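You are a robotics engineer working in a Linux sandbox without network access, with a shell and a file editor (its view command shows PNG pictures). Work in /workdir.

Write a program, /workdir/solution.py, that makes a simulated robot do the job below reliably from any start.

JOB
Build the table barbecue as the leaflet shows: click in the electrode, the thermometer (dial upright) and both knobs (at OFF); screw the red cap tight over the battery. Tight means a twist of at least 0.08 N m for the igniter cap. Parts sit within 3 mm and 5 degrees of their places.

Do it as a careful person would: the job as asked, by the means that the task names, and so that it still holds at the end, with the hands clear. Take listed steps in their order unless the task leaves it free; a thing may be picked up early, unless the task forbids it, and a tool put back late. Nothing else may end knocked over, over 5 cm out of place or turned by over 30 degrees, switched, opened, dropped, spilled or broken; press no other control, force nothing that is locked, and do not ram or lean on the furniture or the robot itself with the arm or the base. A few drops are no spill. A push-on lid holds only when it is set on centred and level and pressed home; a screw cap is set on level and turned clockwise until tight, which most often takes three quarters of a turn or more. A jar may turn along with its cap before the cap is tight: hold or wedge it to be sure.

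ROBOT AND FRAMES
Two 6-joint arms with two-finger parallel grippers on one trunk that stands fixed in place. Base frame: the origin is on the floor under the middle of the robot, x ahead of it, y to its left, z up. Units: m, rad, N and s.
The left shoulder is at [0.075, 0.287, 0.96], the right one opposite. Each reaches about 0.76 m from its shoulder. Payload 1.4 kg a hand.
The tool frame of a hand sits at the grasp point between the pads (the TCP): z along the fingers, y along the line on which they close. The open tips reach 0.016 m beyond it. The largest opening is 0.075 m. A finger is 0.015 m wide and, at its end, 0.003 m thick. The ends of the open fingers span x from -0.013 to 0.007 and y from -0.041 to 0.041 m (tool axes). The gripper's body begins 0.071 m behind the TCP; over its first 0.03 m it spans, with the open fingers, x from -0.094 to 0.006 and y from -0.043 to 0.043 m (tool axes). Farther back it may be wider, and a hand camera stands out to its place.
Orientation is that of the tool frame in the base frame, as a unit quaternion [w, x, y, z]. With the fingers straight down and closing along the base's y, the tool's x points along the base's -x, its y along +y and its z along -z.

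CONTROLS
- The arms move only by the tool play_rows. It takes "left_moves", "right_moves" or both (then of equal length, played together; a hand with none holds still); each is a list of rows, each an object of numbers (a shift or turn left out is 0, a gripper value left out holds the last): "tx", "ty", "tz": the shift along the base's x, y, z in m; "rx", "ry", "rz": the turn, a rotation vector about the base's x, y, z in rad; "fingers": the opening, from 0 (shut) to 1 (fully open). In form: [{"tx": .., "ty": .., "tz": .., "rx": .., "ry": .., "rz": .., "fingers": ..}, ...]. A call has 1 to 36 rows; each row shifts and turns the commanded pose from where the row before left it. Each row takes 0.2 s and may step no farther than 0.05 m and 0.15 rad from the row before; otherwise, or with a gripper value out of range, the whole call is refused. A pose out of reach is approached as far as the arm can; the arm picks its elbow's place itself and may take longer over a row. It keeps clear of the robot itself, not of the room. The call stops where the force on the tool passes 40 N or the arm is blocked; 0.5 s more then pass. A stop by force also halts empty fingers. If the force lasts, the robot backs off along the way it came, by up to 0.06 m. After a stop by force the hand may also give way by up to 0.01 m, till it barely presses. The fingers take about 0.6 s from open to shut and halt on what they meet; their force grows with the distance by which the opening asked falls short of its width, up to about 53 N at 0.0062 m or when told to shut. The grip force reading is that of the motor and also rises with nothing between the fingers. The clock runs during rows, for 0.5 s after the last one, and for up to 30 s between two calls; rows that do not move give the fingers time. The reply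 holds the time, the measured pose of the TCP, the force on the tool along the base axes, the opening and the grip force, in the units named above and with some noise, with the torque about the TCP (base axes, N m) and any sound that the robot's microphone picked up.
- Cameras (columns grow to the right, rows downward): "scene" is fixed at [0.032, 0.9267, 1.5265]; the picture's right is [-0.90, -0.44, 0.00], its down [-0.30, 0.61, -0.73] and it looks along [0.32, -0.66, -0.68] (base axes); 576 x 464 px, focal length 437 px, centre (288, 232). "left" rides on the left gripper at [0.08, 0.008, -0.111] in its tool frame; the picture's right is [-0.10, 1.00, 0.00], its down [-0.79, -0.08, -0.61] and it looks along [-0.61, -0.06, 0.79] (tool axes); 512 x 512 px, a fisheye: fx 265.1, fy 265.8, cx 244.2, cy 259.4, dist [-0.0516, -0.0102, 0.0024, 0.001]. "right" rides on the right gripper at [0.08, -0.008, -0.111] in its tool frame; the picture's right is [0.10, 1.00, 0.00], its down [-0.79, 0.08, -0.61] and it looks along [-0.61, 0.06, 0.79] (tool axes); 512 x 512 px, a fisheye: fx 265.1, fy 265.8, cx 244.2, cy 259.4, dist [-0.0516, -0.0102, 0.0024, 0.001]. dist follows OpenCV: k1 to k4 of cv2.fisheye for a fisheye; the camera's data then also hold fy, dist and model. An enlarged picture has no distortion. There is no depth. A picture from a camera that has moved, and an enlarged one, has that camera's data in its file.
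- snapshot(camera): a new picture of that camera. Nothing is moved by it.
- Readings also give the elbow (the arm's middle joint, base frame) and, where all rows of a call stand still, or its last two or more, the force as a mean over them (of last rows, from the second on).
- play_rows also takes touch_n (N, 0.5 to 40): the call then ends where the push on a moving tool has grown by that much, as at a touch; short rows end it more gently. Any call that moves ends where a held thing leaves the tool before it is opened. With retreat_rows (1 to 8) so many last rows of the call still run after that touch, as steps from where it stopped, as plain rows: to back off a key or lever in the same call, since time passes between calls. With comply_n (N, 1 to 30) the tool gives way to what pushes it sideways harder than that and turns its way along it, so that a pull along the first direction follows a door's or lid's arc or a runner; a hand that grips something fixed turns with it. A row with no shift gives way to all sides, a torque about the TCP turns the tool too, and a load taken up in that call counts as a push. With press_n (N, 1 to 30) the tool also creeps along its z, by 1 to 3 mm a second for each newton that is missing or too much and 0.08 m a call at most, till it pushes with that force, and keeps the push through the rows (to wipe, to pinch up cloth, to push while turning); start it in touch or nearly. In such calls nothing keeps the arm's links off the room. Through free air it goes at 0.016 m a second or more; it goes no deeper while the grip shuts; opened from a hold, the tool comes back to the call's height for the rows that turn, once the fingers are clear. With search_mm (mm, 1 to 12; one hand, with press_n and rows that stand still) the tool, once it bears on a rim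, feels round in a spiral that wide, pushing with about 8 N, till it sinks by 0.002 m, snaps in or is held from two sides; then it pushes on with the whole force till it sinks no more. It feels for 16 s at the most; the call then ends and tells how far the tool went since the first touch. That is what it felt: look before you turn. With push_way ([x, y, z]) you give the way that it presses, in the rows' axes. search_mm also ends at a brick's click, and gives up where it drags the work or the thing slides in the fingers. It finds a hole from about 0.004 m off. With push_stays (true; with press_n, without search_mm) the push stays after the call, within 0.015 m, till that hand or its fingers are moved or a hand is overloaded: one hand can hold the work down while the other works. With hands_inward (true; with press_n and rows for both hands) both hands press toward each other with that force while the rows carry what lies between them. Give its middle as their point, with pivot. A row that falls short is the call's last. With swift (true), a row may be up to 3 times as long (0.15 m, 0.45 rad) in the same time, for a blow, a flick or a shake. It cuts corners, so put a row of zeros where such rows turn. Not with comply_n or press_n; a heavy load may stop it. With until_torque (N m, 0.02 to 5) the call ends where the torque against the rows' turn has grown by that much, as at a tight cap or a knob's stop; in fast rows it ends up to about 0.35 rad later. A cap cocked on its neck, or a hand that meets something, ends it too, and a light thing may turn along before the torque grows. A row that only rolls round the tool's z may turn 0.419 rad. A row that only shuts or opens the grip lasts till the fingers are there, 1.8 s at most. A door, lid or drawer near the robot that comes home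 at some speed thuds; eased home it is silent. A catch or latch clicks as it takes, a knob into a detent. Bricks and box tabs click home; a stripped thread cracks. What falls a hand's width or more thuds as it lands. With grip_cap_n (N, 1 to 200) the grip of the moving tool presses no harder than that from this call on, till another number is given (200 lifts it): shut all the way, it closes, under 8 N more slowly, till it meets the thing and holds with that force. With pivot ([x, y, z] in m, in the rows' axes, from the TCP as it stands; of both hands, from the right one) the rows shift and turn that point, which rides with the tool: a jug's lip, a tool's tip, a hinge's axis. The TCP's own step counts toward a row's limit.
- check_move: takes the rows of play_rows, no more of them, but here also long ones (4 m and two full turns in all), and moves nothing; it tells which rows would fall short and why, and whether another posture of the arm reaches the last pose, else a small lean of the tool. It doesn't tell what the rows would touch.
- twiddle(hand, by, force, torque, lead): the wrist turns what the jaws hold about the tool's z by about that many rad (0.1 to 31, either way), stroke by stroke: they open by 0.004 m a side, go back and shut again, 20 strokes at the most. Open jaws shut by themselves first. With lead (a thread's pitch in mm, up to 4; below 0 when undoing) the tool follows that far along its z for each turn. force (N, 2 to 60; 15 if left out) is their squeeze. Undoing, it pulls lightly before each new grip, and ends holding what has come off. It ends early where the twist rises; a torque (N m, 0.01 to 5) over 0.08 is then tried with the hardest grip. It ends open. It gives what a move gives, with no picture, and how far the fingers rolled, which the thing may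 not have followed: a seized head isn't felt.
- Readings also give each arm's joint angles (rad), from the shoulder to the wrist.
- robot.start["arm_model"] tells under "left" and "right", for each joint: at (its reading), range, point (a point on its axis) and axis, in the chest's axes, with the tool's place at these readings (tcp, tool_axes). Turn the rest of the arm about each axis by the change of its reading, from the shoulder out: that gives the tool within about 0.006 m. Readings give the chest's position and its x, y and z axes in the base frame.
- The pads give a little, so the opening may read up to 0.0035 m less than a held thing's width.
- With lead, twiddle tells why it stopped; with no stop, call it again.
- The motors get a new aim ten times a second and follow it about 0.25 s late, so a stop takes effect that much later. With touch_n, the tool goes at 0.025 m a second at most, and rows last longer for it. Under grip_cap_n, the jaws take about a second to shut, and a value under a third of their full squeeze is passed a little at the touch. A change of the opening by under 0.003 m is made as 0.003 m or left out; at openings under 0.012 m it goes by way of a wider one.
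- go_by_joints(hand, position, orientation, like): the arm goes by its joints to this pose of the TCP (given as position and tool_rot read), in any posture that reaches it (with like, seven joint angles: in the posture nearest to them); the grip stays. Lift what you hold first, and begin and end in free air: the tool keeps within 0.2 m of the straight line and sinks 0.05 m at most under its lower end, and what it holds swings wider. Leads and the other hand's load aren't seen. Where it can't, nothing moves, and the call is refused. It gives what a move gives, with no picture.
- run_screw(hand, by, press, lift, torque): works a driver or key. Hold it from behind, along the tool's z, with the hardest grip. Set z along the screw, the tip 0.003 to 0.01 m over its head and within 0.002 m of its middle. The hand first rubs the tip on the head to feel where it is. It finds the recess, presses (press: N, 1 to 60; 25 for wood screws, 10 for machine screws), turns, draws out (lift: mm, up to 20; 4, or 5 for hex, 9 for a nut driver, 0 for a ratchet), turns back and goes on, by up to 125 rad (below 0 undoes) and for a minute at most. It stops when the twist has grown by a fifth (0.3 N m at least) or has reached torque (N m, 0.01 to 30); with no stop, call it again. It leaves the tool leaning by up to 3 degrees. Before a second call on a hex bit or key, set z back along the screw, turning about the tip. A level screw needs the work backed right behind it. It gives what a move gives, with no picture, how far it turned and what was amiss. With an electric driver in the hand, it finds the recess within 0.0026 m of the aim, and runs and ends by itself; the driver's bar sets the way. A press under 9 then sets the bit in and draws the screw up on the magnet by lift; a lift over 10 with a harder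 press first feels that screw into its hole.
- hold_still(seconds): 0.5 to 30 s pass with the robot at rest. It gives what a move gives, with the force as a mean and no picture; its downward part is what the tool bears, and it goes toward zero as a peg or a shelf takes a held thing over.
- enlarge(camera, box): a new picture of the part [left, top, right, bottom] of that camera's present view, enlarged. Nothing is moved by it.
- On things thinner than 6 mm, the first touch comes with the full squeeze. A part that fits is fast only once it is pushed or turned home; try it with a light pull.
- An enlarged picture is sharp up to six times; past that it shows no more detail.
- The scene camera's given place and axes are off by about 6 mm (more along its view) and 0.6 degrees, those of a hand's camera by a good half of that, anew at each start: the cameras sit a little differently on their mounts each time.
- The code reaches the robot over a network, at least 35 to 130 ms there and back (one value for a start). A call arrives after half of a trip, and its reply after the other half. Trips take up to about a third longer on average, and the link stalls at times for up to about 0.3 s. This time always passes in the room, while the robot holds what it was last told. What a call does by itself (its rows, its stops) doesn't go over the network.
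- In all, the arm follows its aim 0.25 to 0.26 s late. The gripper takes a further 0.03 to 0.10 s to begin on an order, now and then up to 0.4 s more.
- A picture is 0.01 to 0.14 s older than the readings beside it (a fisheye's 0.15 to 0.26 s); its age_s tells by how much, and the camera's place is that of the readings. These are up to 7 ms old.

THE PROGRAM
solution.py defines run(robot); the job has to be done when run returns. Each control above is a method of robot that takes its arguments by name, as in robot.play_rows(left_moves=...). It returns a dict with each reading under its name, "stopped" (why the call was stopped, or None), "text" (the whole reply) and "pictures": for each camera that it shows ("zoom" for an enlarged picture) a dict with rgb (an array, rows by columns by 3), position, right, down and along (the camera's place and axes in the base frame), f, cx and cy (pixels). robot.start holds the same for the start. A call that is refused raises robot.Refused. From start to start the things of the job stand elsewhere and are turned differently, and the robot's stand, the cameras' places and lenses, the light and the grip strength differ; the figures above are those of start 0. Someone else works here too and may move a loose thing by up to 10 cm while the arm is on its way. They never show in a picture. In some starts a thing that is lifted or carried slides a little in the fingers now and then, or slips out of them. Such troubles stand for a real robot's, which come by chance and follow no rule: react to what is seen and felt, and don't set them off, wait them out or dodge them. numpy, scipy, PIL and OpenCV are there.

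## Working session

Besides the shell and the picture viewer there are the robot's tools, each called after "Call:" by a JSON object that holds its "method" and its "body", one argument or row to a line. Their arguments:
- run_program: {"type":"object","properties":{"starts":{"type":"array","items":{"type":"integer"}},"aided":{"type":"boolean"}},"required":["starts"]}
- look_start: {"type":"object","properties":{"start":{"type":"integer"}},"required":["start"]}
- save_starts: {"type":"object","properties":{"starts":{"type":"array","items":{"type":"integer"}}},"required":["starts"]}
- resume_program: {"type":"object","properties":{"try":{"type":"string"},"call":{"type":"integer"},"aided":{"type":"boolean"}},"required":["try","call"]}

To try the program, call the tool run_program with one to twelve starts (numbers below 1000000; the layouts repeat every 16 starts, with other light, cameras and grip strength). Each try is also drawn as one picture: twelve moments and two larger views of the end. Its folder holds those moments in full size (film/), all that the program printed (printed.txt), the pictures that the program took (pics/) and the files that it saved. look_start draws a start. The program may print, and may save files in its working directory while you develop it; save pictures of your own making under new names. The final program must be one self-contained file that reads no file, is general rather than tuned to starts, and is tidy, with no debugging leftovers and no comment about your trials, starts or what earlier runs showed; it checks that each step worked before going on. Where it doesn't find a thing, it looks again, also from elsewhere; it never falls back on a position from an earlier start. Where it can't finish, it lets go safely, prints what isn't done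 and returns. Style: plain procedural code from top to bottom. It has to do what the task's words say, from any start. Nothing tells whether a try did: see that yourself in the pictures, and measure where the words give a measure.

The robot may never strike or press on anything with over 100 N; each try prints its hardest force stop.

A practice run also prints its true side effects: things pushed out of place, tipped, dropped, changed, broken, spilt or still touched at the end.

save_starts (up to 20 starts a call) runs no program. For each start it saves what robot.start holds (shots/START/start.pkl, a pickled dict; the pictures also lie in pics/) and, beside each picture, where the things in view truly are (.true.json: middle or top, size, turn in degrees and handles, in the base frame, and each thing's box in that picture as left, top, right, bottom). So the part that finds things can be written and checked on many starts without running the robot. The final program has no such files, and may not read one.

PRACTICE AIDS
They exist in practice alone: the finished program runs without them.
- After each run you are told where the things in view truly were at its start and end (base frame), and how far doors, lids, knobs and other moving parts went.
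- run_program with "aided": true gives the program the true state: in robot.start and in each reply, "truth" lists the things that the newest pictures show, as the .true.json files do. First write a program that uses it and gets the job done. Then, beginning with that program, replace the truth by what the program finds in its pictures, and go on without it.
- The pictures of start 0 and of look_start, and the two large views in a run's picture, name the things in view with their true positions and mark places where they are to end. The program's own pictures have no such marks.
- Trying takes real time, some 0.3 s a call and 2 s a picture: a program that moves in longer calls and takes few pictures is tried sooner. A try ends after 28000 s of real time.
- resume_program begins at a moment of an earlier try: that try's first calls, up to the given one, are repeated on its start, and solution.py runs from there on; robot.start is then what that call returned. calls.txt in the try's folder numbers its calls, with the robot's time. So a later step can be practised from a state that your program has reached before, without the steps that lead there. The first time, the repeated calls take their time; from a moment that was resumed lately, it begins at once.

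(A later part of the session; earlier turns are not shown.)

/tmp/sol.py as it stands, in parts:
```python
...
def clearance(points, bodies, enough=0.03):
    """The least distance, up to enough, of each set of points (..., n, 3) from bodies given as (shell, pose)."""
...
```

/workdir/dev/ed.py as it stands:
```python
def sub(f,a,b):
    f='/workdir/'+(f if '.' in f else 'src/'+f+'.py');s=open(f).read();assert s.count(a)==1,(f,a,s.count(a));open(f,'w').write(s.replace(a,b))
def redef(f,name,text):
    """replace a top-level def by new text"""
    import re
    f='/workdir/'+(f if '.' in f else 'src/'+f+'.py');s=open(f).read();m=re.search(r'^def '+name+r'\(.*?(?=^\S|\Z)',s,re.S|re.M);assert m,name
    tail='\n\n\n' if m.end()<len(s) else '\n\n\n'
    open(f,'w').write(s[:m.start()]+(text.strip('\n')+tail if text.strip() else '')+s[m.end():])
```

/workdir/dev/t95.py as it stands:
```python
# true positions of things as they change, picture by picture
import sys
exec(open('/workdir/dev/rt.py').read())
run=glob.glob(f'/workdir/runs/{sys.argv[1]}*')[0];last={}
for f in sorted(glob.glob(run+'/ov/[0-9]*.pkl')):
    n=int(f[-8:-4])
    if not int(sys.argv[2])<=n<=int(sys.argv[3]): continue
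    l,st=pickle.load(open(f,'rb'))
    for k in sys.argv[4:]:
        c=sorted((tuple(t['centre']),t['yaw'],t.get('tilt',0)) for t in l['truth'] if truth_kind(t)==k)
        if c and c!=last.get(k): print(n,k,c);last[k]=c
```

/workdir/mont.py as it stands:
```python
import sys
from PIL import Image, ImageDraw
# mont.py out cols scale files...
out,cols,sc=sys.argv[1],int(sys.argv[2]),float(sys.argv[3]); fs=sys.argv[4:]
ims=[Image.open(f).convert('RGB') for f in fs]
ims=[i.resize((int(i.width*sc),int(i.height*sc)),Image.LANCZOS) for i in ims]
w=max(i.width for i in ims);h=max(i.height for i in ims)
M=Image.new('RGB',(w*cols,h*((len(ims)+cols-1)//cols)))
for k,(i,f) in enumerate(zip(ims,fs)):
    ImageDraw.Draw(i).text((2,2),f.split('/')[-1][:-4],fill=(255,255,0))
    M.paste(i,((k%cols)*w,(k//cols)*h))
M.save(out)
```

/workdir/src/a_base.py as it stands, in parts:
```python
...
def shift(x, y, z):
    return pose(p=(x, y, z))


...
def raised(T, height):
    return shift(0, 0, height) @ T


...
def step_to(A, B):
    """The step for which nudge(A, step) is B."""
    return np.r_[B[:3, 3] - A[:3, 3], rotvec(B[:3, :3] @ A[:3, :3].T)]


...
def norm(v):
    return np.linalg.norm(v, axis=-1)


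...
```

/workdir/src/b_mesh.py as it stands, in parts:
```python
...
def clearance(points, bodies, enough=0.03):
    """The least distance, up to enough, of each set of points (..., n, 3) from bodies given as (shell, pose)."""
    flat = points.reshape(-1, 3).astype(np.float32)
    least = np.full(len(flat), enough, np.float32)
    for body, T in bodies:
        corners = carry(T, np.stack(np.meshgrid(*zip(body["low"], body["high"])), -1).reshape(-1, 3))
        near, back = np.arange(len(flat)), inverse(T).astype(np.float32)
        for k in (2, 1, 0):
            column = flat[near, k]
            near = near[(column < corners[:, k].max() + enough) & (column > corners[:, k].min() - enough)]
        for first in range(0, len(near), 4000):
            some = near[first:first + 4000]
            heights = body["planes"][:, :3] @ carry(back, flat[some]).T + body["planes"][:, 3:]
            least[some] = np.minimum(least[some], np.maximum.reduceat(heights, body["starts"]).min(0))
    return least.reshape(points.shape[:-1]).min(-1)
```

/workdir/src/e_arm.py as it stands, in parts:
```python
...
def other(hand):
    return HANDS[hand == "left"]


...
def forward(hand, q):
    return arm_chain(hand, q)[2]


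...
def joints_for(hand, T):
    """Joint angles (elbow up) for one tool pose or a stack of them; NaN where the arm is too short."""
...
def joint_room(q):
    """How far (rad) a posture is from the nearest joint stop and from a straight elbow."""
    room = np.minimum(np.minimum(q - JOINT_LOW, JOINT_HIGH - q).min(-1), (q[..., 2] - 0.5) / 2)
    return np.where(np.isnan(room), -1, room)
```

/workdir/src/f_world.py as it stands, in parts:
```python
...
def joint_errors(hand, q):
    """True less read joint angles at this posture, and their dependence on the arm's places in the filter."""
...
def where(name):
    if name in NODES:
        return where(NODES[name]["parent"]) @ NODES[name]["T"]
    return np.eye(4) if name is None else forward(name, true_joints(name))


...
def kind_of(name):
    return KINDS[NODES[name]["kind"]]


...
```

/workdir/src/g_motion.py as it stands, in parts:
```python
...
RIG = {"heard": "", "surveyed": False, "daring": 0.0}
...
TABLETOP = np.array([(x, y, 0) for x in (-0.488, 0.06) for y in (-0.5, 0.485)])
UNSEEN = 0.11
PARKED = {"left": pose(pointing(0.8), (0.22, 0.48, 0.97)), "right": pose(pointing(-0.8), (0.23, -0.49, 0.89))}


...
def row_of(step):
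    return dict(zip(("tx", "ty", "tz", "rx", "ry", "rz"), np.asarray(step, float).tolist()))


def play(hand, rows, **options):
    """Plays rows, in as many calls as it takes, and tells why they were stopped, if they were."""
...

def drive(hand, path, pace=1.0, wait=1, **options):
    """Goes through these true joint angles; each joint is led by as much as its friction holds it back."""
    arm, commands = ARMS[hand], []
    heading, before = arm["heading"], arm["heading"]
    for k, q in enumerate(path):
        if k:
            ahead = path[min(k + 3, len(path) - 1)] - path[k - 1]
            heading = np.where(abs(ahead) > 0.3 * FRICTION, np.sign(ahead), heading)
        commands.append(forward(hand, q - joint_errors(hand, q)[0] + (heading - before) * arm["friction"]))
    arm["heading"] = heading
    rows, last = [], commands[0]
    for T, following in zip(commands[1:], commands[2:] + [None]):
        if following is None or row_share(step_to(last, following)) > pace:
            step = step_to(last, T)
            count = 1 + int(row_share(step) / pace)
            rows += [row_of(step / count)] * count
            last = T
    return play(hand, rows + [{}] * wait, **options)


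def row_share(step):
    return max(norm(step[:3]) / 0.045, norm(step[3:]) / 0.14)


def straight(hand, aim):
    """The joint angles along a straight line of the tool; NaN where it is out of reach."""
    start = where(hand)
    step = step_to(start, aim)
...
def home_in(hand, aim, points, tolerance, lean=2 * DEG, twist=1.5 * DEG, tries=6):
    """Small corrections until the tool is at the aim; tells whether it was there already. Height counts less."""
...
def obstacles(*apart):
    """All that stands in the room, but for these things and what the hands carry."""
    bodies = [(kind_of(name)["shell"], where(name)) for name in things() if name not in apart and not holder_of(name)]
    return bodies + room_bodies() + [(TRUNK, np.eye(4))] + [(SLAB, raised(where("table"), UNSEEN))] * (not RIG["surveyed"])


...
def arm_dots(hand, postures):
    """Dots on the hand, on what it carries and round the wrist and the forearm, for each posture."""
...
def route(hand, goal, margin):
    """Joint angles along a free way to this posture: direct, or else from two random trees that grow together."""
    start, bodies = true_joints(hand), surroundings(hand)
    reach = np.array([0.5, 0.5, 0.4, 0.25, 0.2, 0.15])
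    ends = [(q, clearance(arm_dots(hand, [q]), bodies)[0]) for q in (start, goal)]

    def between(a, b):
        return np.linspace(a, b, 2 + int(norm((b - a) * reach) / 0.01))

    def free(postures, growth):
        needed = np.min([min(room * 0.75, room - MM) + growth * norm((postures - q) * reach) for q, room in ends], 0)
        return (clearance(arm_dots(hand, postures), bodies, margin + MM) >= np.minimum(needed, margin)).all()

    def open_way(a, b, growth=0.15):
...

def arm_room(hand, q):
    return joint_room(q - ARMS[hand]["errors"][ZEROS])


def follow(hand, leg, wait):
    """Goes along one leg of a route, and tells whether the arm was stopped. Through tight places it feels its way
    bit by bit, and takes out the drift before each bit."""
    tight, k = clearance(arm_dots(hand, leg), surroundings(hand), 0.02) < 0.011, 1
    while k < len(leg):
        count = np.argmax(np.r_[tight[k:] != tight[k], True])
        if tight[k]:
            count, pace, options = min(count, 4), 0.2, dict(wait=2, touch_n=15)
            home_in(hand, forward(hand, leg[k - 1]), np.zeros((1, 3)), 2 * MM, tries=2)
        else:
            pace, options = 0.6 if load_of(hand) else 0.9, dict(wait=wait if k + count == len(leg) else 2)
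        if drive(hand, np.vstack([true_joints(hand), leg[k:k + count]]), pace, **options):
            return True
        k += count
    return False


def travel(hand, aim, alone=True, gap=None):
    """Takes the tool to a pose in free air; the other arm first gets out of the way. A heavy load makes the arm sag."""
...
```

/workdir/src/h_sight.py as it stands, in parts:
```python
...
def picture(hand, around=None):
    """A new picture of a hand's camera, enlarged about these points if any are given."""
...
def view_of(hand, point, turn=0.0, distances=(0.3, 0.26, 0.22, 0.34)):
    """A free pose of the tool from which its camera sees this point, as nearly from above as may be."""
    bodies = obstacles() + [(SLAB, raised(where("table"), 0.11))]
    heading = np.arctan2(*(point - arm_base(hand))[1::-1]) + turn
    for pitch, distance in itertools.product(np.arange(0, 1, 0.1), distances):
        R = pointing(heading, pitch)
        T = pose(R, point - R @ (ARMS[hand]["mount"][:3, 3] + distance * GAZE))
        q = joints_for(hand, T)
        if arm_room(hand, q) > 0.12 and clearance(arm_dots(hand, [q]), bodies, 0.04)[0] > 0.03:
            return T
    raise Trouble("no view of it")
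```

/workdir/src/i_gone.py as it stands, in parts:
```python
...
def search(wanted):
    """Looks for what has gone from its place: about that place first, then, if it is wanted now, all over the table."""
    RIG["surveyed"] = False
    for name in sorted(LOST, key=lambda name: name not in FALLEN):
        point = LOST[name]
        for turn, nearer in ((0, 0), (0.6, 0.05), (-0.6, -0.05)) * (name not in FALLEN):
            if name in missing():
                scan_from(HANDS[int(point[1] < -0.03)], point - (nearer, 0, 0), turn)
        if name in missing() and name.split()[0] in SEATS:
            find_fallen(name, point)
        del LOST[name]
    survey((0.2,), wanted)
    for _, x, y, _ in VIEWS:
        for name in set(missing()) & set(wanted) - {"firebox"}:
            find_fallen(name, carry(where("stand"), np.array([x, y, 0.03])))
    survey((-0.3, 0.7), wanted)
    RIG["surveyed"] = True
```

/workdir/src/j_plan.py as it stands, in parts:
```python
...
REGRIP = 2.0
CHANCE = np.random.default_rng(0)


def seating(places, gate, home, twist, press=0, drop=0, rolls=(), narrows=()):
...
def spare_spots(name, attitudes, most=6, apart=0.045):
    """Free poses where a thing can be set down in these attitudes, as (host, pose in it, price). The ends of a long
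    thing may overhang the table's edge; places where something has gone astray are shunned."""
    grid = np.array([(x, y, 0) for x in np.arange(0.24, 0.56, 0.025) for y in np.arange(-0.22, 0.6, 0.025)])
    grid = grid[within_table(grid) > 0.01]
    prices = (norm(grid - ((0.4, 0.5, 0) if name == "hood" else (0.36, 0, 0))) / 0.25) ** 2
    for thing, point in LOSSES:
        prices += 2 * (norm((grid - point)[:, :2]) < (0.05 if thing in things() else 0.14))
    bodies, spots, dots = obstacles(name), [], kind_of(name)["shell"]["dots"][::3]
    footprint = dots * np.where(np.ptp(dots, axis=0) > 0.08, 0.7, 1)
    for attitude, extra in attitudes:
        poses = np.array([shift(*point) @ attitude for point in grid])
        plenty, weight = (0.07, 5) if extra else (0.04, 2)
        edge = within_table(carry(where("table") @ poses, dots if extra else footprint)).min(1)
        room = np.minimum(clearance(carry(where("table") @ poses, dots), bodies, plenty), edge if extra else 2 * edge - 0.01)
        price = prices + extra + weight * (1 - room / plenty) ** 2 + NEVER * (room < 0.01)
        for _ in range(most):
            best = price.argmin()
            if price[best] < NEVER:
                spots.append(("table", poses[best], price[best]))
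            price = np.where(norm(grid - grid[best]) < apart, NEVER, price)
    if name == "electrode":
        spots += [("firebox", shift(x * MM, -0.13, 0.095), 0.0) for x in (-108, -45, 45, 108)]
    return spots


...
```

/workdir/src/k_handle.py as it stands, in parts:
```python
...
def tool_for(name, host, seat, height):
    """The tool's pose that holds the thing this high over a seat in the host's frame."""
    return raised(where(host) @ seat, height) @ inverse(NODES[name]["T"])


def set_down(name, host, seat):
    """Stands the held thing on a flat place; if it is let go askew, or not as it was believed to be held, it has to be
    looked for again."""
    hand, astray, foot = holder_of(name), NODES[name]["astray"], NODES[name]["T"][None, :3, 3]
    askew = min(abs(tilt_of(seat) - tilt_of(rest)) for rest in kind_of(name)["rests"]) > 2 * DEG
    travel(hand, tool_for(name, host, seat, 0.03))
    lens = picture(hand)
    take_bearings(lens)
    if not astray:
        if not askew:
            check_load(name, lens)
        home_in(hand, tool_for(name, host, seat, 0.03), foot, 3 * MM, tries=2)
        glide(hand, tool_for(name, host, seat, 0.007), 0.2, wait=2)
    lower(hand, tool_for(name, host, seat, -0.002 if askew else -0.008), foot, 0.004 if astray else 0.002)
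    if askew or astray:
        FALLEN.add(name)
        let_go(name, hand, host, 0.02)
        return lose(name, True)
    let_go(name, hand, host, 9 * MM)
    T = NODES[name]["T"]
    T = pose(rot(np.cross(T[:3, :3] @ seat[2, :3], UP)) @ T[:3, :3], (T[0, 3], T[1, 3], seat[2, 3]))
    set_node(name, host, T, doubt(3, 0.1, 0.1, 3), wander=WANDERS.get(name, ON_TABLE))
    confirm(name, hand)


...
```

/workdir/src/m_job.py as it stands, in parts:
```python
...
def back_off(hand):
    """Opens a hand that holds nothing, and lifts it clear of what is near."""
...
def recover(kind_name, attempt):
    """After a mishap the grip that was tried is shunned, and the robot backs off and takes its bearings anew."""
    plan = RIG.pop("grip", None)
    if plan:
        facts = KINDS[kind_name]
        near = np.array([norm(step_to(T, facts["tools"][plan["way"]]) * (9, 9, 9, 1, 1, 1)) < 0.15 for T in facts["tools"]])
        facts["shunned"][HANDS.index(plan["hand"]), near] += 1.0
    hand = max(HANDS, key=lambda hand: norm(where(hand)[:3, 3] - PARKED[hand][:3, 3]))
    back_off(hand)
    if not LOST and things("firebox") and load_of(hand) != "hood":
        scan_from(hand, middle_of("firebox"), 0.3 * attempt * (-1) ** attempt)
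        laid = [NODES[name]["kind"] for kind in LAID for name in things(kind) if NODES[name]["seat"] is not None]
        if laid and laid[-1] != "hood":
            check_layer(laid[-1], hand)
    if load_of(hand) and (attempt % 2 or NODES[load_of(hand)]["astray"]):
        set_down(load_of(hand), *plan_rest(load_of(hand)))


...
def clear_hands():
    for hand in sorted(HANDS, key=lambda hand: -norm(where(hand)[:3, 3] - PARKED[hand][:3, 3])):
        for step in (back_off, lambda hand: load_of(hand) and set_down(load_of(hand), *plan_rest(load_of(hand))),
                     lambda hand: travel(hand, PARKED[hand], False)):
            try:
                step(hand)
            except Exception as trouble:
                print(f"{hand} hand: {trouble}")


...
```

```bash
cd /workdir && cp -r src bak/src_053 && cat > /tmp/e1.py <<'E'
exec(open('dev/ed.py').read())
redef('g_motion','drive','''
def drive(hand, path, pace=1.0, wait=1, **options):
    """Goes through these true joint angles; each joint is led by as much as its friction holds it back.

    The error of the readings changes fast near a straight elbow and settles slowly, so the rows are shorter there."""
    arm, commands = ARMS[hand], []
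    heading, before = arm["heading"], arm["heading"]
    for k, q in enumerate(path):
        if k:
            ahead = path[min(k + 3, len(path) - 1)] - path[k - 1]
            heading = np.where(abs(ahead) > 0.3 * FRICTION, np.sign(ahead), heading)
        commands.append(forward(hand, q - joint_errors(hand, q)[0] + (heading - before) * arm["friction"]))
    arm["heading"] = heading
    strain = joints_for(hand, np.array([shift(*arm["errors"][FOOT]) @ forward(hand, q) for q in path])) - path

    def share(a, b):
        return max(row_share(step_to(commands[a], commands[b])) / pace,
                   np.nan_to_num(abs(strain[b] - strain[a]).max() / SETTLING, nan=1.5))

    rows, last = [], 0
    for k in range(1, len(path)):
        if k == len(path) - 1 or share(last, k + 1) > 1:
            count = 1 + int(share(last, k))
            rows += [row_of(step_to(commands[last], commands[k]) / count)] * count
            last = k
    return play(hand, rows + [{}] * wait, **options)
''')
sub('g_motion','UNSEEN = 0.11\n','UNSEEN = 0.11\nSETTLING = 0.016\n')
redef('g_motion','arm_room','''
def arm_room(hand, q):
    """The room to the joints' stops as the motors read them, and to the arm's full length."""
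    foot, swing, upper, lower = ARMS[hand]["errors"][FOOT], SIDE[hand] * q[..., 0], q[..., 1], q[..., 1] + q[..., 2]
    out = UPPER_ARM * np.sin(upper) + FOREARM[0] * np.cos(lower) + FOREARM[2] * np.sin(lower)
    up = UPPER_ARM * np.cos(upper) + FOREARM[2] * np.cos(lower) - FOREARM[0] * np.sin(lower)
    spare = UPPER_ARM + norm(FOREARM) - np.hypot(out + foot[0] * np.cos(swing) + foot[1] * np.sin(swing), up + foot[2])
    return np.fmin(joint_room(q - ARMS[hand]["errors"][ZEROS]), spare / 0.07)
''')
sub('g_motion','''    ends = [(q, clearance(arm_dots(hand, [q]), bodies)[0]) for q in (start, goal)]
''','''    ends = np.array([start, goal])
    rooms = np.array([clearance(arm_dots(hand, ends), [body]) for body in bodies])
    rooms = np.minimum(rooms, np.maximum(rooms.min(0), 2 * MM))
    rooms = np.minimum(0.75 * rooms, rooms - MM)
''')
sub('g_motion','''        needed = np.min([min(room * 0.75, room - MM) + growth * norm((postures - q) * reach) for q, room in ends], 0)
        return (clearance(arm_dots(hand, postures), bodies, margin + MM) >= np.minimum(needed, margin)).all()
''','''        dots, away = arm_dots(hand, postures).astype(np.float32), growth * norm((postures[:, None] - ends) * reach)
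        return all((clearance(dots, [body], margin + MM) >= np.minimum((room + away).min(1), margin)).all()
                   for body, room in zip(bodies, rooms))
''')
sub('b_mesh','flat = points.reshape(-1, 3).astype(np.float32)','flat = np.asarray(points, np.float32).reshape(-1, 3)')
sub('j_plan','''    bodies, spots, dots = obstacles(name), [], kind_of(name)["shell"]["dots"][::3]
''','''    for point in BLOCKED:
        prices += 3 * (norm((grid - point)[:, :2]) < 0.04)
    bodies = [(body, raised(T, -height)) for body, T in obstacles(name) for height in (0, 0.04, 0.08)]
    spots, dots = [], kind_of(name)["shell"]["dots"][::3]
''')
sub('j_plan','''thing may overhang the table's edge; places where something has gone astray are shunned."""''','''thing may overhang the table's edge; places under other things, and where something has gone wrong, are shunned."""''')
sub('j_plan','CHANCE = np.random.default_rng(0)\n','CHANCE = np.random.default_rng(0)\nBLOCKED = []\n')
sub('k_handle','''    travel(hand, tool_for(name, host, seat, 0.03))
    lens = picture(hand)
''','''    BLOCKED.append((where(host) @ seat)[:3, 3])
    travel(hand, tool_for(name, host, seat, 0.03))
    BLOCKED.pop()
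    lens = picture(hand)
''')
E
python /tmp/e1.py; cat src/h_sight.py | sed -n 30,183p
```

```text
    return meshes


def camera_on(name, lens):
    """The frame from which a thing is seen in a picture. For a long thing in the camera's own hand that is a little off
    the camera: the distance at which it seems to be is wrong by the same amount as long as the grip lasts."""
    return lens["hand"] + (" grip camera" if holder_of(name) == lens["hand"] and is_long(name) else " camera")


def outlook(name, lens):
    """Where a picture was taken from and what may hide a thing in it; for a picture that was kept, as it was then."""
    return lens.get("outlook") or (where(camera_on(name, lens)), in_the_way(name))


def mesh_error(name, camera):
    """A mesh that is a little too large or too small is seen at a wrong distance."""
    share = 0.005 if camera.endswith("grip camera") else 0.012
    return np.c_[doubt(0.15, 0.15, 0.15, 0.15), np.r_[share * (middle_of(name) - where(camera)[:3, 3]), 0, 0, 0]]


def set_grip_camera(name, hand):
    offset = carry(inverse(where(hand + " camera")), middle_of(name))
    set_node(hand + " grip camera", hand + " camera", np.eye(4), np.r_[0.011 * offset, 0, 0, 0][:, None])


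def sight(name, lens, T, spread, tries, enough=0.58):
    """Fits a thing to a picture, from this pose and then from others about it, without changing the belief."""
    (C, others), facts = outlook(name, lens), kind_of(name)

    def better(result):
        return result if result["score"] > best["score"] + 0.005 and result["count"] > 0.6 * first["count"] else best

    best = first = fit(lens, C, facts["mesh"], T, spread, others)
    if tries == 1 or first["count"] < 40:
        return best
    for step in np.random.default_rng(0).standard_normal((tries - 1, 6)) @ spread.T:
        if best["score"] < enough:
            best = better(fit(lens, C, facts["mesh"], nudge(T, step), spread * 0.7, others))
    for _ in range(3):
        before = best
        for echo in () if holder_of(name) else facts["echoes"]:
            best = better(fit(lens, C, facts["mesh"], best["T"] @ echo, spread * 0.3, others, 2))
        if best is before:
            break
    return best


def wanderings(name, boldness, score):
    """The ways in which a thing may have moved unnoticed, each with the gain in score and the number of edge points
    that it takes to show it. A held thing swings between the pads, or slides up or down, more readily than it moves
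    in any other way; the firebox stays where it is unless it is knocked."""
    wander = NODES[name]["wander"] * boldness
    if holder_of(name):
        slide = np.r_[4 * MM * where(holder_of(name))[2, :3] * (1, 0.2, 1), 0, 0, 0]
        count, gain = 100 * is_long(name), 0.2 if NODES[name]["kind"] == "grate" else 0.13
        return [(1.5 * wander[:, 4:5], 0.05, 50), (np.c_[slide, 0.25 * wander], 0.07, max(count, 50)), (wander, gain, count)]
    knocked = [(KNOCKED, 0.1, 150)] if name == "firebox" and score < 0.58 else []
    return [(wander, 0.06 if NODES[name]["seat"] is None else 0.1, 0)] + knocked


def sunk(name, T):
    """Whether a seated thing at this pose would reach down into what it sits on."""
    node = NODES[name]
    return node["seat"] is not None and carry(inverse(where(node["parent"]) @ node["seat"]) @ T,
                                              kind_of(name)["mesh"]["points"])[:, 2].min() < -1.8 * MM


def observe(name, lens, boldness=1.0, tries=5, least=0.45):
    """Corrects the belief by a thing in a picture; None if too little of it is in view, else whether it was there.

    Only a clearly better fit shows that the thing has wandered; then what was known of its pose is given up."""
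    camera, turn = camera_on(name, lens), both(where(NODES[name]["parent"])[:3, :3])
    known, error = spread_against(name, camera), mesh_error(name, camera)
    cov = known @ known.T + error @ error.T
    result = first = sight(name, lens, where(name), root_of(cov), 1)
    if first["count"] < 40:
        return None
    wandered, best = None, first["score"]
    for wander, gain, count in wanderings(name, boldness, best) if best < 0.66 or tries > 9 else ():
        wide = sight(name, lens, where(name), root_of(cov + turn @ wander @ wander.T @ turn.T), tries, 0.58 if tries < 10 else 1)
        step, shown = step_to(where(name), wide["T"]), min(wide["count"] / first["count"], 1)
        far = step @ wide["info"] @ np.linalg.solve(np.eye(6) + cov @ wide["info"], step) > 20
        merit = wide["score"] * (shown ** 0.4 if holder_of(name) else 1) - (gain if far else 0.01)
        if merit > best and shown > 0.6:
            if not far or wide["count"] > count and (wide["score"] > first["score"] + 0.2 or not sunk(name, wide["T"])):
                result, wandered, best = wide, wander if far else None, merit
    if result["score"] < least * (0.8 if name == "hood" or holder_of(name) and NODES[name]["kind"] == "grate" else 1):
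        return False
    if wandered is not None:
        loosen(name, wandered)
    take_fit(name, camera, result, error)
    return True


def share_in_view(name, lens, meshes=None):
    """How much of a thing is in the picture and not behind these meshes, or else behind anything."""
    back, dots = inverse(where(lens["hand"] + " camera")), kind_of(name)["shell"]["dots"]
    X = carry(back @ where(name), dots[::1 + len(dots) // 60])
    depth = first_hits(unit(X), [(mesh, back @ T) for mesh, T in meshes or in_the_way(name)])[0]
    return np.mean(in_picture(lens, project(lens, X)) & (X[:, 2] > 0) & (depth > norm(X) - 5 * MM))


def take_bearings(lens):
    """Corrects the belief by the firebox; where that is not seen in its place, the arm's calibration is doubted.

    Tells whether it was there, or None if too little of it shows."""
    hand, camera = lens["hand"], lens["hand"] + " camera"
    share = share_in_view("firebox", lens) if things("firebox") else 0
    if share < 0.15:
        return None
    if calibrated(hand):
        seen = observe("firebox", lens)
        if seen or share < 0.35:
            return seen or None
    kept, places = BELIEF["cov"].copy(), ARMS[hand]["places"][ZEROS]
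    BELIEF["cov"][places, places] += (0.3 * ZERO_ERROR) ** 2
    loosen(camera, doubt(1, 1, 0.2, 0.2))
    if observe("firebox", lens, tries=16, least=0.5):
        return True
    BELIEF["cov"] = kept
    return False if share > 0.35 else None


def calibrated(hand):
    return bool(norm(spread_against("table", hand + " camera")[3:5]).max() < DEG)


def corners_of(name):
    body = kind_of(name)["shell"]
    return carry(where(name), np.stack(np.meshgrid(*zip(body["low"], body["high"])), -1).reshape(-1, 3))


def find_own_fingers(hand, lens):
    camera = hand + " camera"
    result = fit(lens, where(camera), solid(finger_pieces(ARMS[hand]["gap"])), where(hand),
                 spread_against(hand, camera), [(solid(WRIST_PIECES[:2]), where(hand))], 5)
    if result["score"] > 0.45:
        take_fit(hand, camera, result, doubt(0.3, 0.3, 0.3, 0.3))
    return result["score"]


def view_of(hand, point, turn=0.0, distances=(0.3, 0.26, 0.22, 0.34)):
    """A free pose of the tool from which its camera sees this point, as nearly from above as may be."""
    bodies = obstacles() + [(SLAB, raised(where("table"), 0.11))]
    heading = np.arctan2(*(point - arm_base(hand))[1::-1]) + turn
    for pitch, distance in itertools.product(np.arange(0, 1, 0.1), distances):
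        R = pointing(heading, pitch)
        T = pose(R, point - R @ (ARMS[hand]["mount"][:3, 3] + distance * GAZE))
        q = joints_for(hand, T)
        if arm_room(hand, q) > 0.12 and clearance(arm_dots(hand, [q]), bodies, 0.04)[0] > 0.03:
            return T
    raise Trouble("no view of it")
```

```bash
cd /workdir && sed -n '/^def lose/,$p' src/i_find.py
```

```text
def lose(name, fallen=False):
    """Gives up what was known of a thing, but for the place about which to look for it. What is lost again and again
    may lie any way up."""
    LOST[name] = middle_of(name) * (1, 1, 0) + (table_height() + 0.02) * UP
    LOSSES.append((name, LOST[name]))
    if fallen or times_lost(name) > 1 and name != "rack":
        FALLEN.add(name)
    forget(name)


def forget_overlaps(name):
    """A cup or a thermometer that seems to reach into a thing that has just been found was a glint on it."""
    for faint in {"cup", "thermometer"} & set(things()) - {name} if name != "rack" else ():
        dots = carry(where(faint), kind_of(faint)["shell"]["dots"])
        if NODES[faint]["parent"] == "table" and clearance(dots, [(kind_of(name)["shell"], where(name))]) < -4 * MM:
            forget(faint)


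def find_one(name, kind_name, lens, places):
    """Enters a thing at the first of these places where it bears a closer look."""
    camera = lens["hand"] + " camera"
    for guesses in places:
        results = sorted((weigh_pose(name, kind_name, lens, T, T) for T in guesses), key=lambda result: -result["merit"])
        best = results[0]
        REPORT(name, lens, best)
        if best["merit"] > 0.48 and kind_name not in ("stand", "firebox", "hood"):
            view = picture(lens["hand"], carry(best["T"], kind_of(name)["mesh"]["points"]))
            best = max((weigh_pose(name, kind_name, view, result["guess"], result["T"]) for result in results
                        if result["merit"] > best["merit"] - 0.3), key=lambda result: result["merit"])
            REPORT(name, view, best)
        if best["merit"] > MERITS.get(kind_name, 0.65) and best["score"] > np.interp(best["colour"], (0.3, 0.5), (0.48, 0.4)):
            NODES[name]["T"] = best["entered"]
            take_fit(name, camera, best, mesh_error(name, camera))
            forget_overlaps(name)
            return True
        forget(name)
    return False


def find_in(lens, kind_name, area, yaws=np.arange(0, 360, 10) * DEG):
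    """Enters the things of one kind that are missing and show in this picture."""
    for name in names_of(kind_name):
        if name not in things():
            places = [group for _, group in likely_poses(kind_name, lens, area, yaws)]
            if kind_name == "thermometer" and things("rack") and share_in_view("rack", lens) > 0.3:
                places.insert(0, [where("rack") @ shift(0, y, IN_RACK) for y in (-0.03, 0.03)])
            if not find_one(name, kind_name, lens, places):
                return


def names_of(kind_name):
    count = STOCK.get(kind_name, 1)
    return [kind_name] if count == 1 else [f"{kind_name} {k + 1}" for k in range(count)]


def missing():
    return [name for kind_name in STOCK for name in names_of(kind_name) if name not in things()]


def table_points():
    grid = np.stack(np.meshgrid(*np.linspace(TABLETOP[0, :2], TABLETOP[-1, :2], 80).T, [0]), -1).reshape(-1, 3)
    return carry(where("stand"), grid)


def find_stand():
    """The leaflet's stand marks the table's place, and with it the wall's and the cupboard's."""
    ahead = np.stack(np.meshgrid(np.linspace(0.25, 1, 75), np.linspace(-0.3, 0.7, 50), [table_height()]), -1).reshape(-1, 3)
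    for hand in HANDS[::-1]:
        travel(hand, PARKED[hand], False)
        lens = dict(RIG["robot"].snapshot(camera="scene")["pictures"]["scene"], hand="scene")
        set_node("scene camera", None, camera_pose(lens), doubt(7, 7, 0.6, 0.6))
        note_table_tone(lens, ahead[ahead[:, 0] < 0.6])
        if "tone" in NODES["scene camera"]:
            find_in(lens, "stand", ahead[ahead[:, 0] > 0.45], np.arange(-15, 16, 5) * DEG)
        if things("stand"):
            return loosen("stand", doubt(12, 0, 0, 0.5))
    raise Trouble("the table is not to be seen")


def table_in_view(hand):
    points = table_points()
    return points[unit(points - where(hand + " camera")[:3, 3]) @ where(hand)[:3, :3] @ GAZE > 0.72]


def find_firebox_anew(lens):
    """What is known of the firebox is given up only if it is clearly seen elsewhere."""
    node, cov = dict(NODES["firebox"]), BELIEF["cov"].copy()
    forget("firebox")
    find_in(lens, "firebox", table_in_view(lens["hand"]))
    if not things("firebox"):
        NODES["firebox"], BELIEF["cov"] = node, cov


def check_places(lens, *apart):
    """A loose thing that should be in plain view but is not in its place is lost."""
    hand = lens["hand"]
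    for name in things(*STOCK) * calibrated(hand):
        offset = carry(inverse(where(hand + " camera")), middle_of(name))
        if NODES[name]["parent"] != "table" or name in apart or times_lost(name) > 2:
            continue
        if norm(offset) > 0.36 or unit(offset)[2] < 0.68:
            continue
        if share_in_view(name, lens) > 0.6 and observe(name, lens, tries=3) is False and not look_closely(name, hand):
            lose(name)


def look_about(hand):
    """Takes a wide picture and checks what is known against it."""
    lens = picture(hand)
    if take_bearings(lens) is False and calibrated(hand):
        find_firebox_anew(lens)
    check_places(lens, "firebox")
    if calibrated(hand):
        observe("stand", lens, least=0.55)
    return lens


def scan(hand):
    """Looks about and searches the middle of the picture for what is missing."""
    lens, camera = look_about(hand), hand + " camera"
    if not load_of(hand):
        find_own_fingers(hand, lens)
    note_table_tone(lens, table_points())
    for kind_name in STOCK:
        points = table_in_view(hand)
        if len(points) and "tone" in NODES[camera] and (kind_name == "firebox" or calibrated(hand)):
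            find_in(lens, kind_name, points)


def scan_from(hand, point, turn):
    try:
        travel(hand, view_of(hand, point, turn))
    except Trouble:
        return
    scan(hand)


def survey(rounds, wanted):
    """Looks over the table from a set of places, turned anew in each round, till the things wanted are found."""
    for extra in rounds:
        for hand, x, y, turn in VIEWS:
            if extra and not set(missing()) & set(wanted):
                return
            scan_from(hand, carry(where("stand"), np.array([x - extra / 20, y, 0.03])), turn + extra)
```

```bash
cd /workdir && cat > /tmp/e2.py <<'E'
exec(open('dev/ed.py').read())
sub('g_motion','''            home_in(hand, forward(hand, leg[k - 1]), np.zeros((1, 3)), 2 * MM, tries=2)
''','''            home_in(hand, forward(hand, leg[k - 1]), np.zeros((1, 3)), 2 * MM, tries=2)
            if norm(step_to(where(hand), forward(hand, leg[k - 1]))[:3]) > 9 * MM:
                return True
''')
sub('i_gone','''    RIG["surveyed"] = False
''','''    back_off(busy_hand())
    RIG["surveyed"] = False
''')
sub('m_job','''    hand = max(HANDS, key=lambda hand: norm(where(hand)[:3, 3] - PARKED[hand][:3, 3]))
    back_off(hand)
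''','''    hand = busy_hand()
    back_off(hand)
''')
sub('m_job','''    for hand in sorted(HANDS, key=lambda hand: -norm(where(hand)[:3, 3] - PARKED[hand][:3, 3])):
''','''    for hand in (busy_hand(), other(busy_hand())):
''')
s=open('src/m_job.py').read();import re
m=re.search(r'^def back_off\(.*?(?=^\S)',s,re.S|re.M);body=m.group(0);open('src/m_job.py','w').write(s.replace(body,''))
open('src/g_motion.py','a').write('''
def busy_hand():
    return max(HANDS, key=lambda hand: norm(where(hand)[:3, 3] - PARKED[hand][:3, 3]))


'''+body)
E
python /tmp/e2.py; tail -32 src/g_motion.py; python dev/t95.py 053_start83 900 1700 knob | cut -c1-150
```

```text
    if alone and norm(where(other(hand))[:3, 3] - PARKED[other(hand)][:3, 3]) > 0.04:
        travel(other(hand), PARKED[other(hand)], False)
    goal, load = joints_for(hand, aim), load_of(hand)
    if arm_room(hand, goal) < 0:
        raise Trouble("out of reach")
    if gap is not None:
        set_fingers(hand, gap, wait=0)
    legs = route(hand, goal, 0.035 if load and (load == "hood" or NODES[load]["astray"]) else 0.02)
    if any(follow(hand, leg, 3 if leg is legs[-1] else 1) for leg in legs):
        raise Trouble("the arm met something on its way")
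    if row_share(step_to(where(hand), aim)) > (0.9 if load == "hood" else 0.6):
        raise Trouble("the arm fell short")



def busy_hand():
    return max(HANDS, key=lambda hand: norm(where(hand)[:3, 3] - PARKED[hand][:3, 3]))


def back_off(hand):
    """Opens a hand that holds nothing, and lifts it clear of what is near."""
    if not load_of(hand):
        set_fingers(hand, ARMS[hand]["gap"] + 0.008)
    for _ in range(5):
        above, q = lifted(hand, 0.02), true_joints(hand)
        dots = arm_dots(hand, [q])
        if dots[0, :, 2].min() > table_height() + 0.14 or arm_room(hand, joints_for(hand, above)) < min(arm_room(hand, q), 0.02):
            return
        if clearance(dots + 0.02 * UP, room_bodies())[0] < 0.01 or glide(hand, above, 0.2, wait=0):
            return


900 knob [((0.352, -0.123, 0.752), -71.0, 0), ((0.376, -0.227, 0.752), 101.0, 0)]
948 knob [((0.351, -0.123, 0.781), -71.0, 0), ((0.376, -0.227, 0.752), 101.0, 0)]
952 knob [((0.376, -0.227, 0.752), 101.0, 0), ((0.494, 0.37, 0.906), -91.0, 1)]
954 knob [((0.376, -0.227, 0.752), 101.0, 0), ((0.494, 0.37, 0.875), -93.0, 0)]
957 knob [((0.376, -0.227, 0.752), 101.0, 0), ((0.494, 0.37, 0.868), -92.0, 1)]
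962 knob [((0.376, -0.227, 0.752), 101.0, 0), ((0.491, 0.369, 0.861), -92.0, 1)]
965 knob [((0.376, -0.227, 0.752), 101.0, 0), ((0.493, 0.369, 0.865), -92.0, 1)]
976 knob [((0.376, -0.227, 0.752), 101.0, 0), ((0.493, 0.369, 0.848), -92.0, 1)]
983 knob [((0.376, -0.227, 0.752), 101.0, 0), ((0.493, 0.369, 0.847), -92.0, 0)]
1001 knob [((0.375, -0.232, 0.782), 85.0, 2), ((0.493, 0.369, 0.847), -92.0, 0)]
1006 knob [((0.49, 0.213, 0.908), -107.0, 2), ((0.493, 0.369, 0.847), -92.0, 0)]
1008 knob [((0.49, 0.212, 0.877), -106.0, 1), ((0.493, 0.369, 0.847), -92.0, 0)]
1011 knob [((0.491, 0.211, 0.866), -106.0, 1), ((0.493, 0.369, 0.847), -92.0, 0)]
1016 knob [((0.492, 0.21, 0.866), -106.0, 1), ((0.493, 0.369, 0.847), -92.0, 0)]
1020 knob [((0.489, 0.211, 0.864), -106.0, 1), ((0.493, 0.369, 0.847), -92.0, 0)]
1024 knob [((0.491, 0.208, 0.867), -106.0, 7), ((0.493, 0.369, 0.847), -92.0, 0)]
1036 knob [((0.488, 0.21, 0.85), -107.0, 6), ((0.493, 0.369, 0.847), -92.0, 0)]
1043 knob [((0.488, 0.209, 0.847), -107.0, 0), ((0.493, 0.369, 0.847), -92.0, 0)]
```

```bash
cd /workdir && W=140 ./lg 053_start83 984 1046 | grep -v " > \|home_in\|friction" | head -70; python mont.py v/a.png 3 0.8 $(ls runs/053_start83/ov/*.png | awk -F'[/.]' '$4>985 && $4<1012' | head -9)
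```

```text
 988 1560 see knob 1 988 W True 0.74 244 -1.0 -1.4 1.7 |-0.3 0.1 0.3
 989 1560 see knob 1 989 Z True 0.65 263 -0.1 -0.1 0.3 |-0.2 0.2 0.2
 989 1560 see thermometer 988 W True 0.68 130 3.6 -2.8 -2.2 |-0.1 0.2 0.1
 991 1562 see knob 1 991 Z True 0.64 250 -0.5 -0.2 0.8 |-0.1 0.2 0.1
 997 1569 lower 4 calls [0.8 -0.6 12.1] -> [0.7 0.5 -0.6] rot [0.3 0.4 0.1]
1001 1573 see knob 1 1001 Z True 0.54 226 0.4 -1.4 3.6 |0.8 -2.1 -1.6
1001 1573 held -4.7 0.4 -4.1 |-0.6 0.7 2.5
1001 1573 SAVE took knob 1 real 1300
1001 1573 FIND_MARKS knob 1
1002 1573 see knob 1 1002 Z True 0.54 230 -0.1 -0.8 -0.3 |-0.0 0.0 -1.0
1002 1573 marks knob 1 1002 facing 0.18 peak 0.05 at -7
1002 1573 FEED_IN knob 1 roll 0
1002 1573 TRAVEL left [486. 205. 912.] tilt 41
1006 1589 see firebox 1006 W True 0.62 440 -0.8 -0.3 -0.6 |-0.0 0.1 -0.1
1006 1589 see knob 1 1006 W True 0.61 224 0.2 0.6 -0.2 |0.0 0.0 -0.2
1006 1589 SEAT knob 1 believed -2.3 0.7 62.4 |0.9 0.3 -0.6 true [-3.1 1.2 59.5] tilt 0 yaw -15
1008 1592 see firebox 1008 W True 0.64 373 -0.7 -0.0 -0.4 |-0.0 0.1 -0.0
1009 1592 see knob 1 1009 Z True 0.58 237 0.1 0.2 -0.1 |0.0 -0.1 -0.6
1009 1592 SEAT knob 1 believed -1.1 0.9 31.5 |0.3 0.2 -0.5 true [-2.1 1.2 28.5] tilt 0 yaw -14
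1011 1595 see firebox 1011 W True 0.61 363 -0.2 -0.6 -0.6 |-0.1 0.1 -0.1
1012 1595 see knob 1 1012 Z True 0.54 236 0.1 0.2 -0.0 |-0.0 -0.0 -0.3
1012 1595 SEAT knob 1 believed 0.1 1.4 19.8 |0.0 -0.1 -0.1 true [-1.1 2.2 17.5] tilt 0 yaw -14
1016 1600 see firebox 1016 W True 0.62 367 -1.2 0.3 -0.8 |0.0 0.2 -0.1
1016 1600 see knob 1 1016 W True 0.53 231 0.1 0.3 -0.2 |0.0 0.0 -0.1
1016 1600 SEAT knob 1 believed -0.3 2.9 20.4 |0.5 -0.3 0.1 true [-0.1 3.3 18.5] tilt 0 yaw -14
1020 1604 see firebox 1020 W True 0.60 369 0.3 -0.3 0.3 |-0.0 -0.0 -0.0
1020 1604 see knob 1 1020 W True 0.49 229 0.6 2.5 -0.0 |7.9 -1.8 0.3
1020 1604 SEAT knob 1 believed -2.9 0.2 18.7 |1.7 7.8 0.3 true [-1. 0.2 16.5] tilt 0 yaw -14
1024 1609 see firebox 1024 W True 0.59 407 0.0 -0.0 0.1 |0.0 0.0 -0.1
1024 1609 see knob 1 1024 W True 0.51 232 0.1 0.2 -0.1 |-0.2 0.1 -0.0
1024 1609 SEAT knob 1 believed 1.1 2.6 20.4 |0.4 0.2 -0.4 true [1.9 2.3 16.5] tilt 7 yaw -14
1035 1623 lower 8 calls [1.7 -1.8 24.3] -> [-0.3 0.6 7.9] rot [1.2 0.2 -0.7]
1036 1623 see firebox 1036 W True 0.61 398 -0.2 -0.5 -0.5 |-0.1 0.0 0.0
1037 1623 see knob 1 1037 Z True 0.50 235 -0.5 -1.9 0.2 |-7.0 1.6 -0.4
1037 1623 SEAT knob 1 believed 1.0 -0.7 4.3 |-1.6 -5.8 -1.1 true [-0. -0.7 1.5] tilt 6 yaw -15
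1037 1623 MAKE_FAST knob 1
1037 1623 PRESS_HOME knob 1
1039 1629 LET_GO knob 1
1043 1634 see firebox 1043 W True 0.58 469 -0.4 1.2 0.7 |0.1 0.0 0.1
1043 1634 see knob 1 1043 W True 0.56 215 -0.7 0.9 0.4 |0.5 -0.1 -0.3
1043 1634 SEAT knob 1 believed -0.8 -0.6 0.2 |0.1 0.5 -0.3 true [1. -0.7 -0.5] tilt 0 yaw -15
1043 1634 SAVE put knob 1 real 1355
1043 1634 TAKE battery left cost 0.0
1043 1634 TRAVEL left [373. -1. 825.] tilt 0
```

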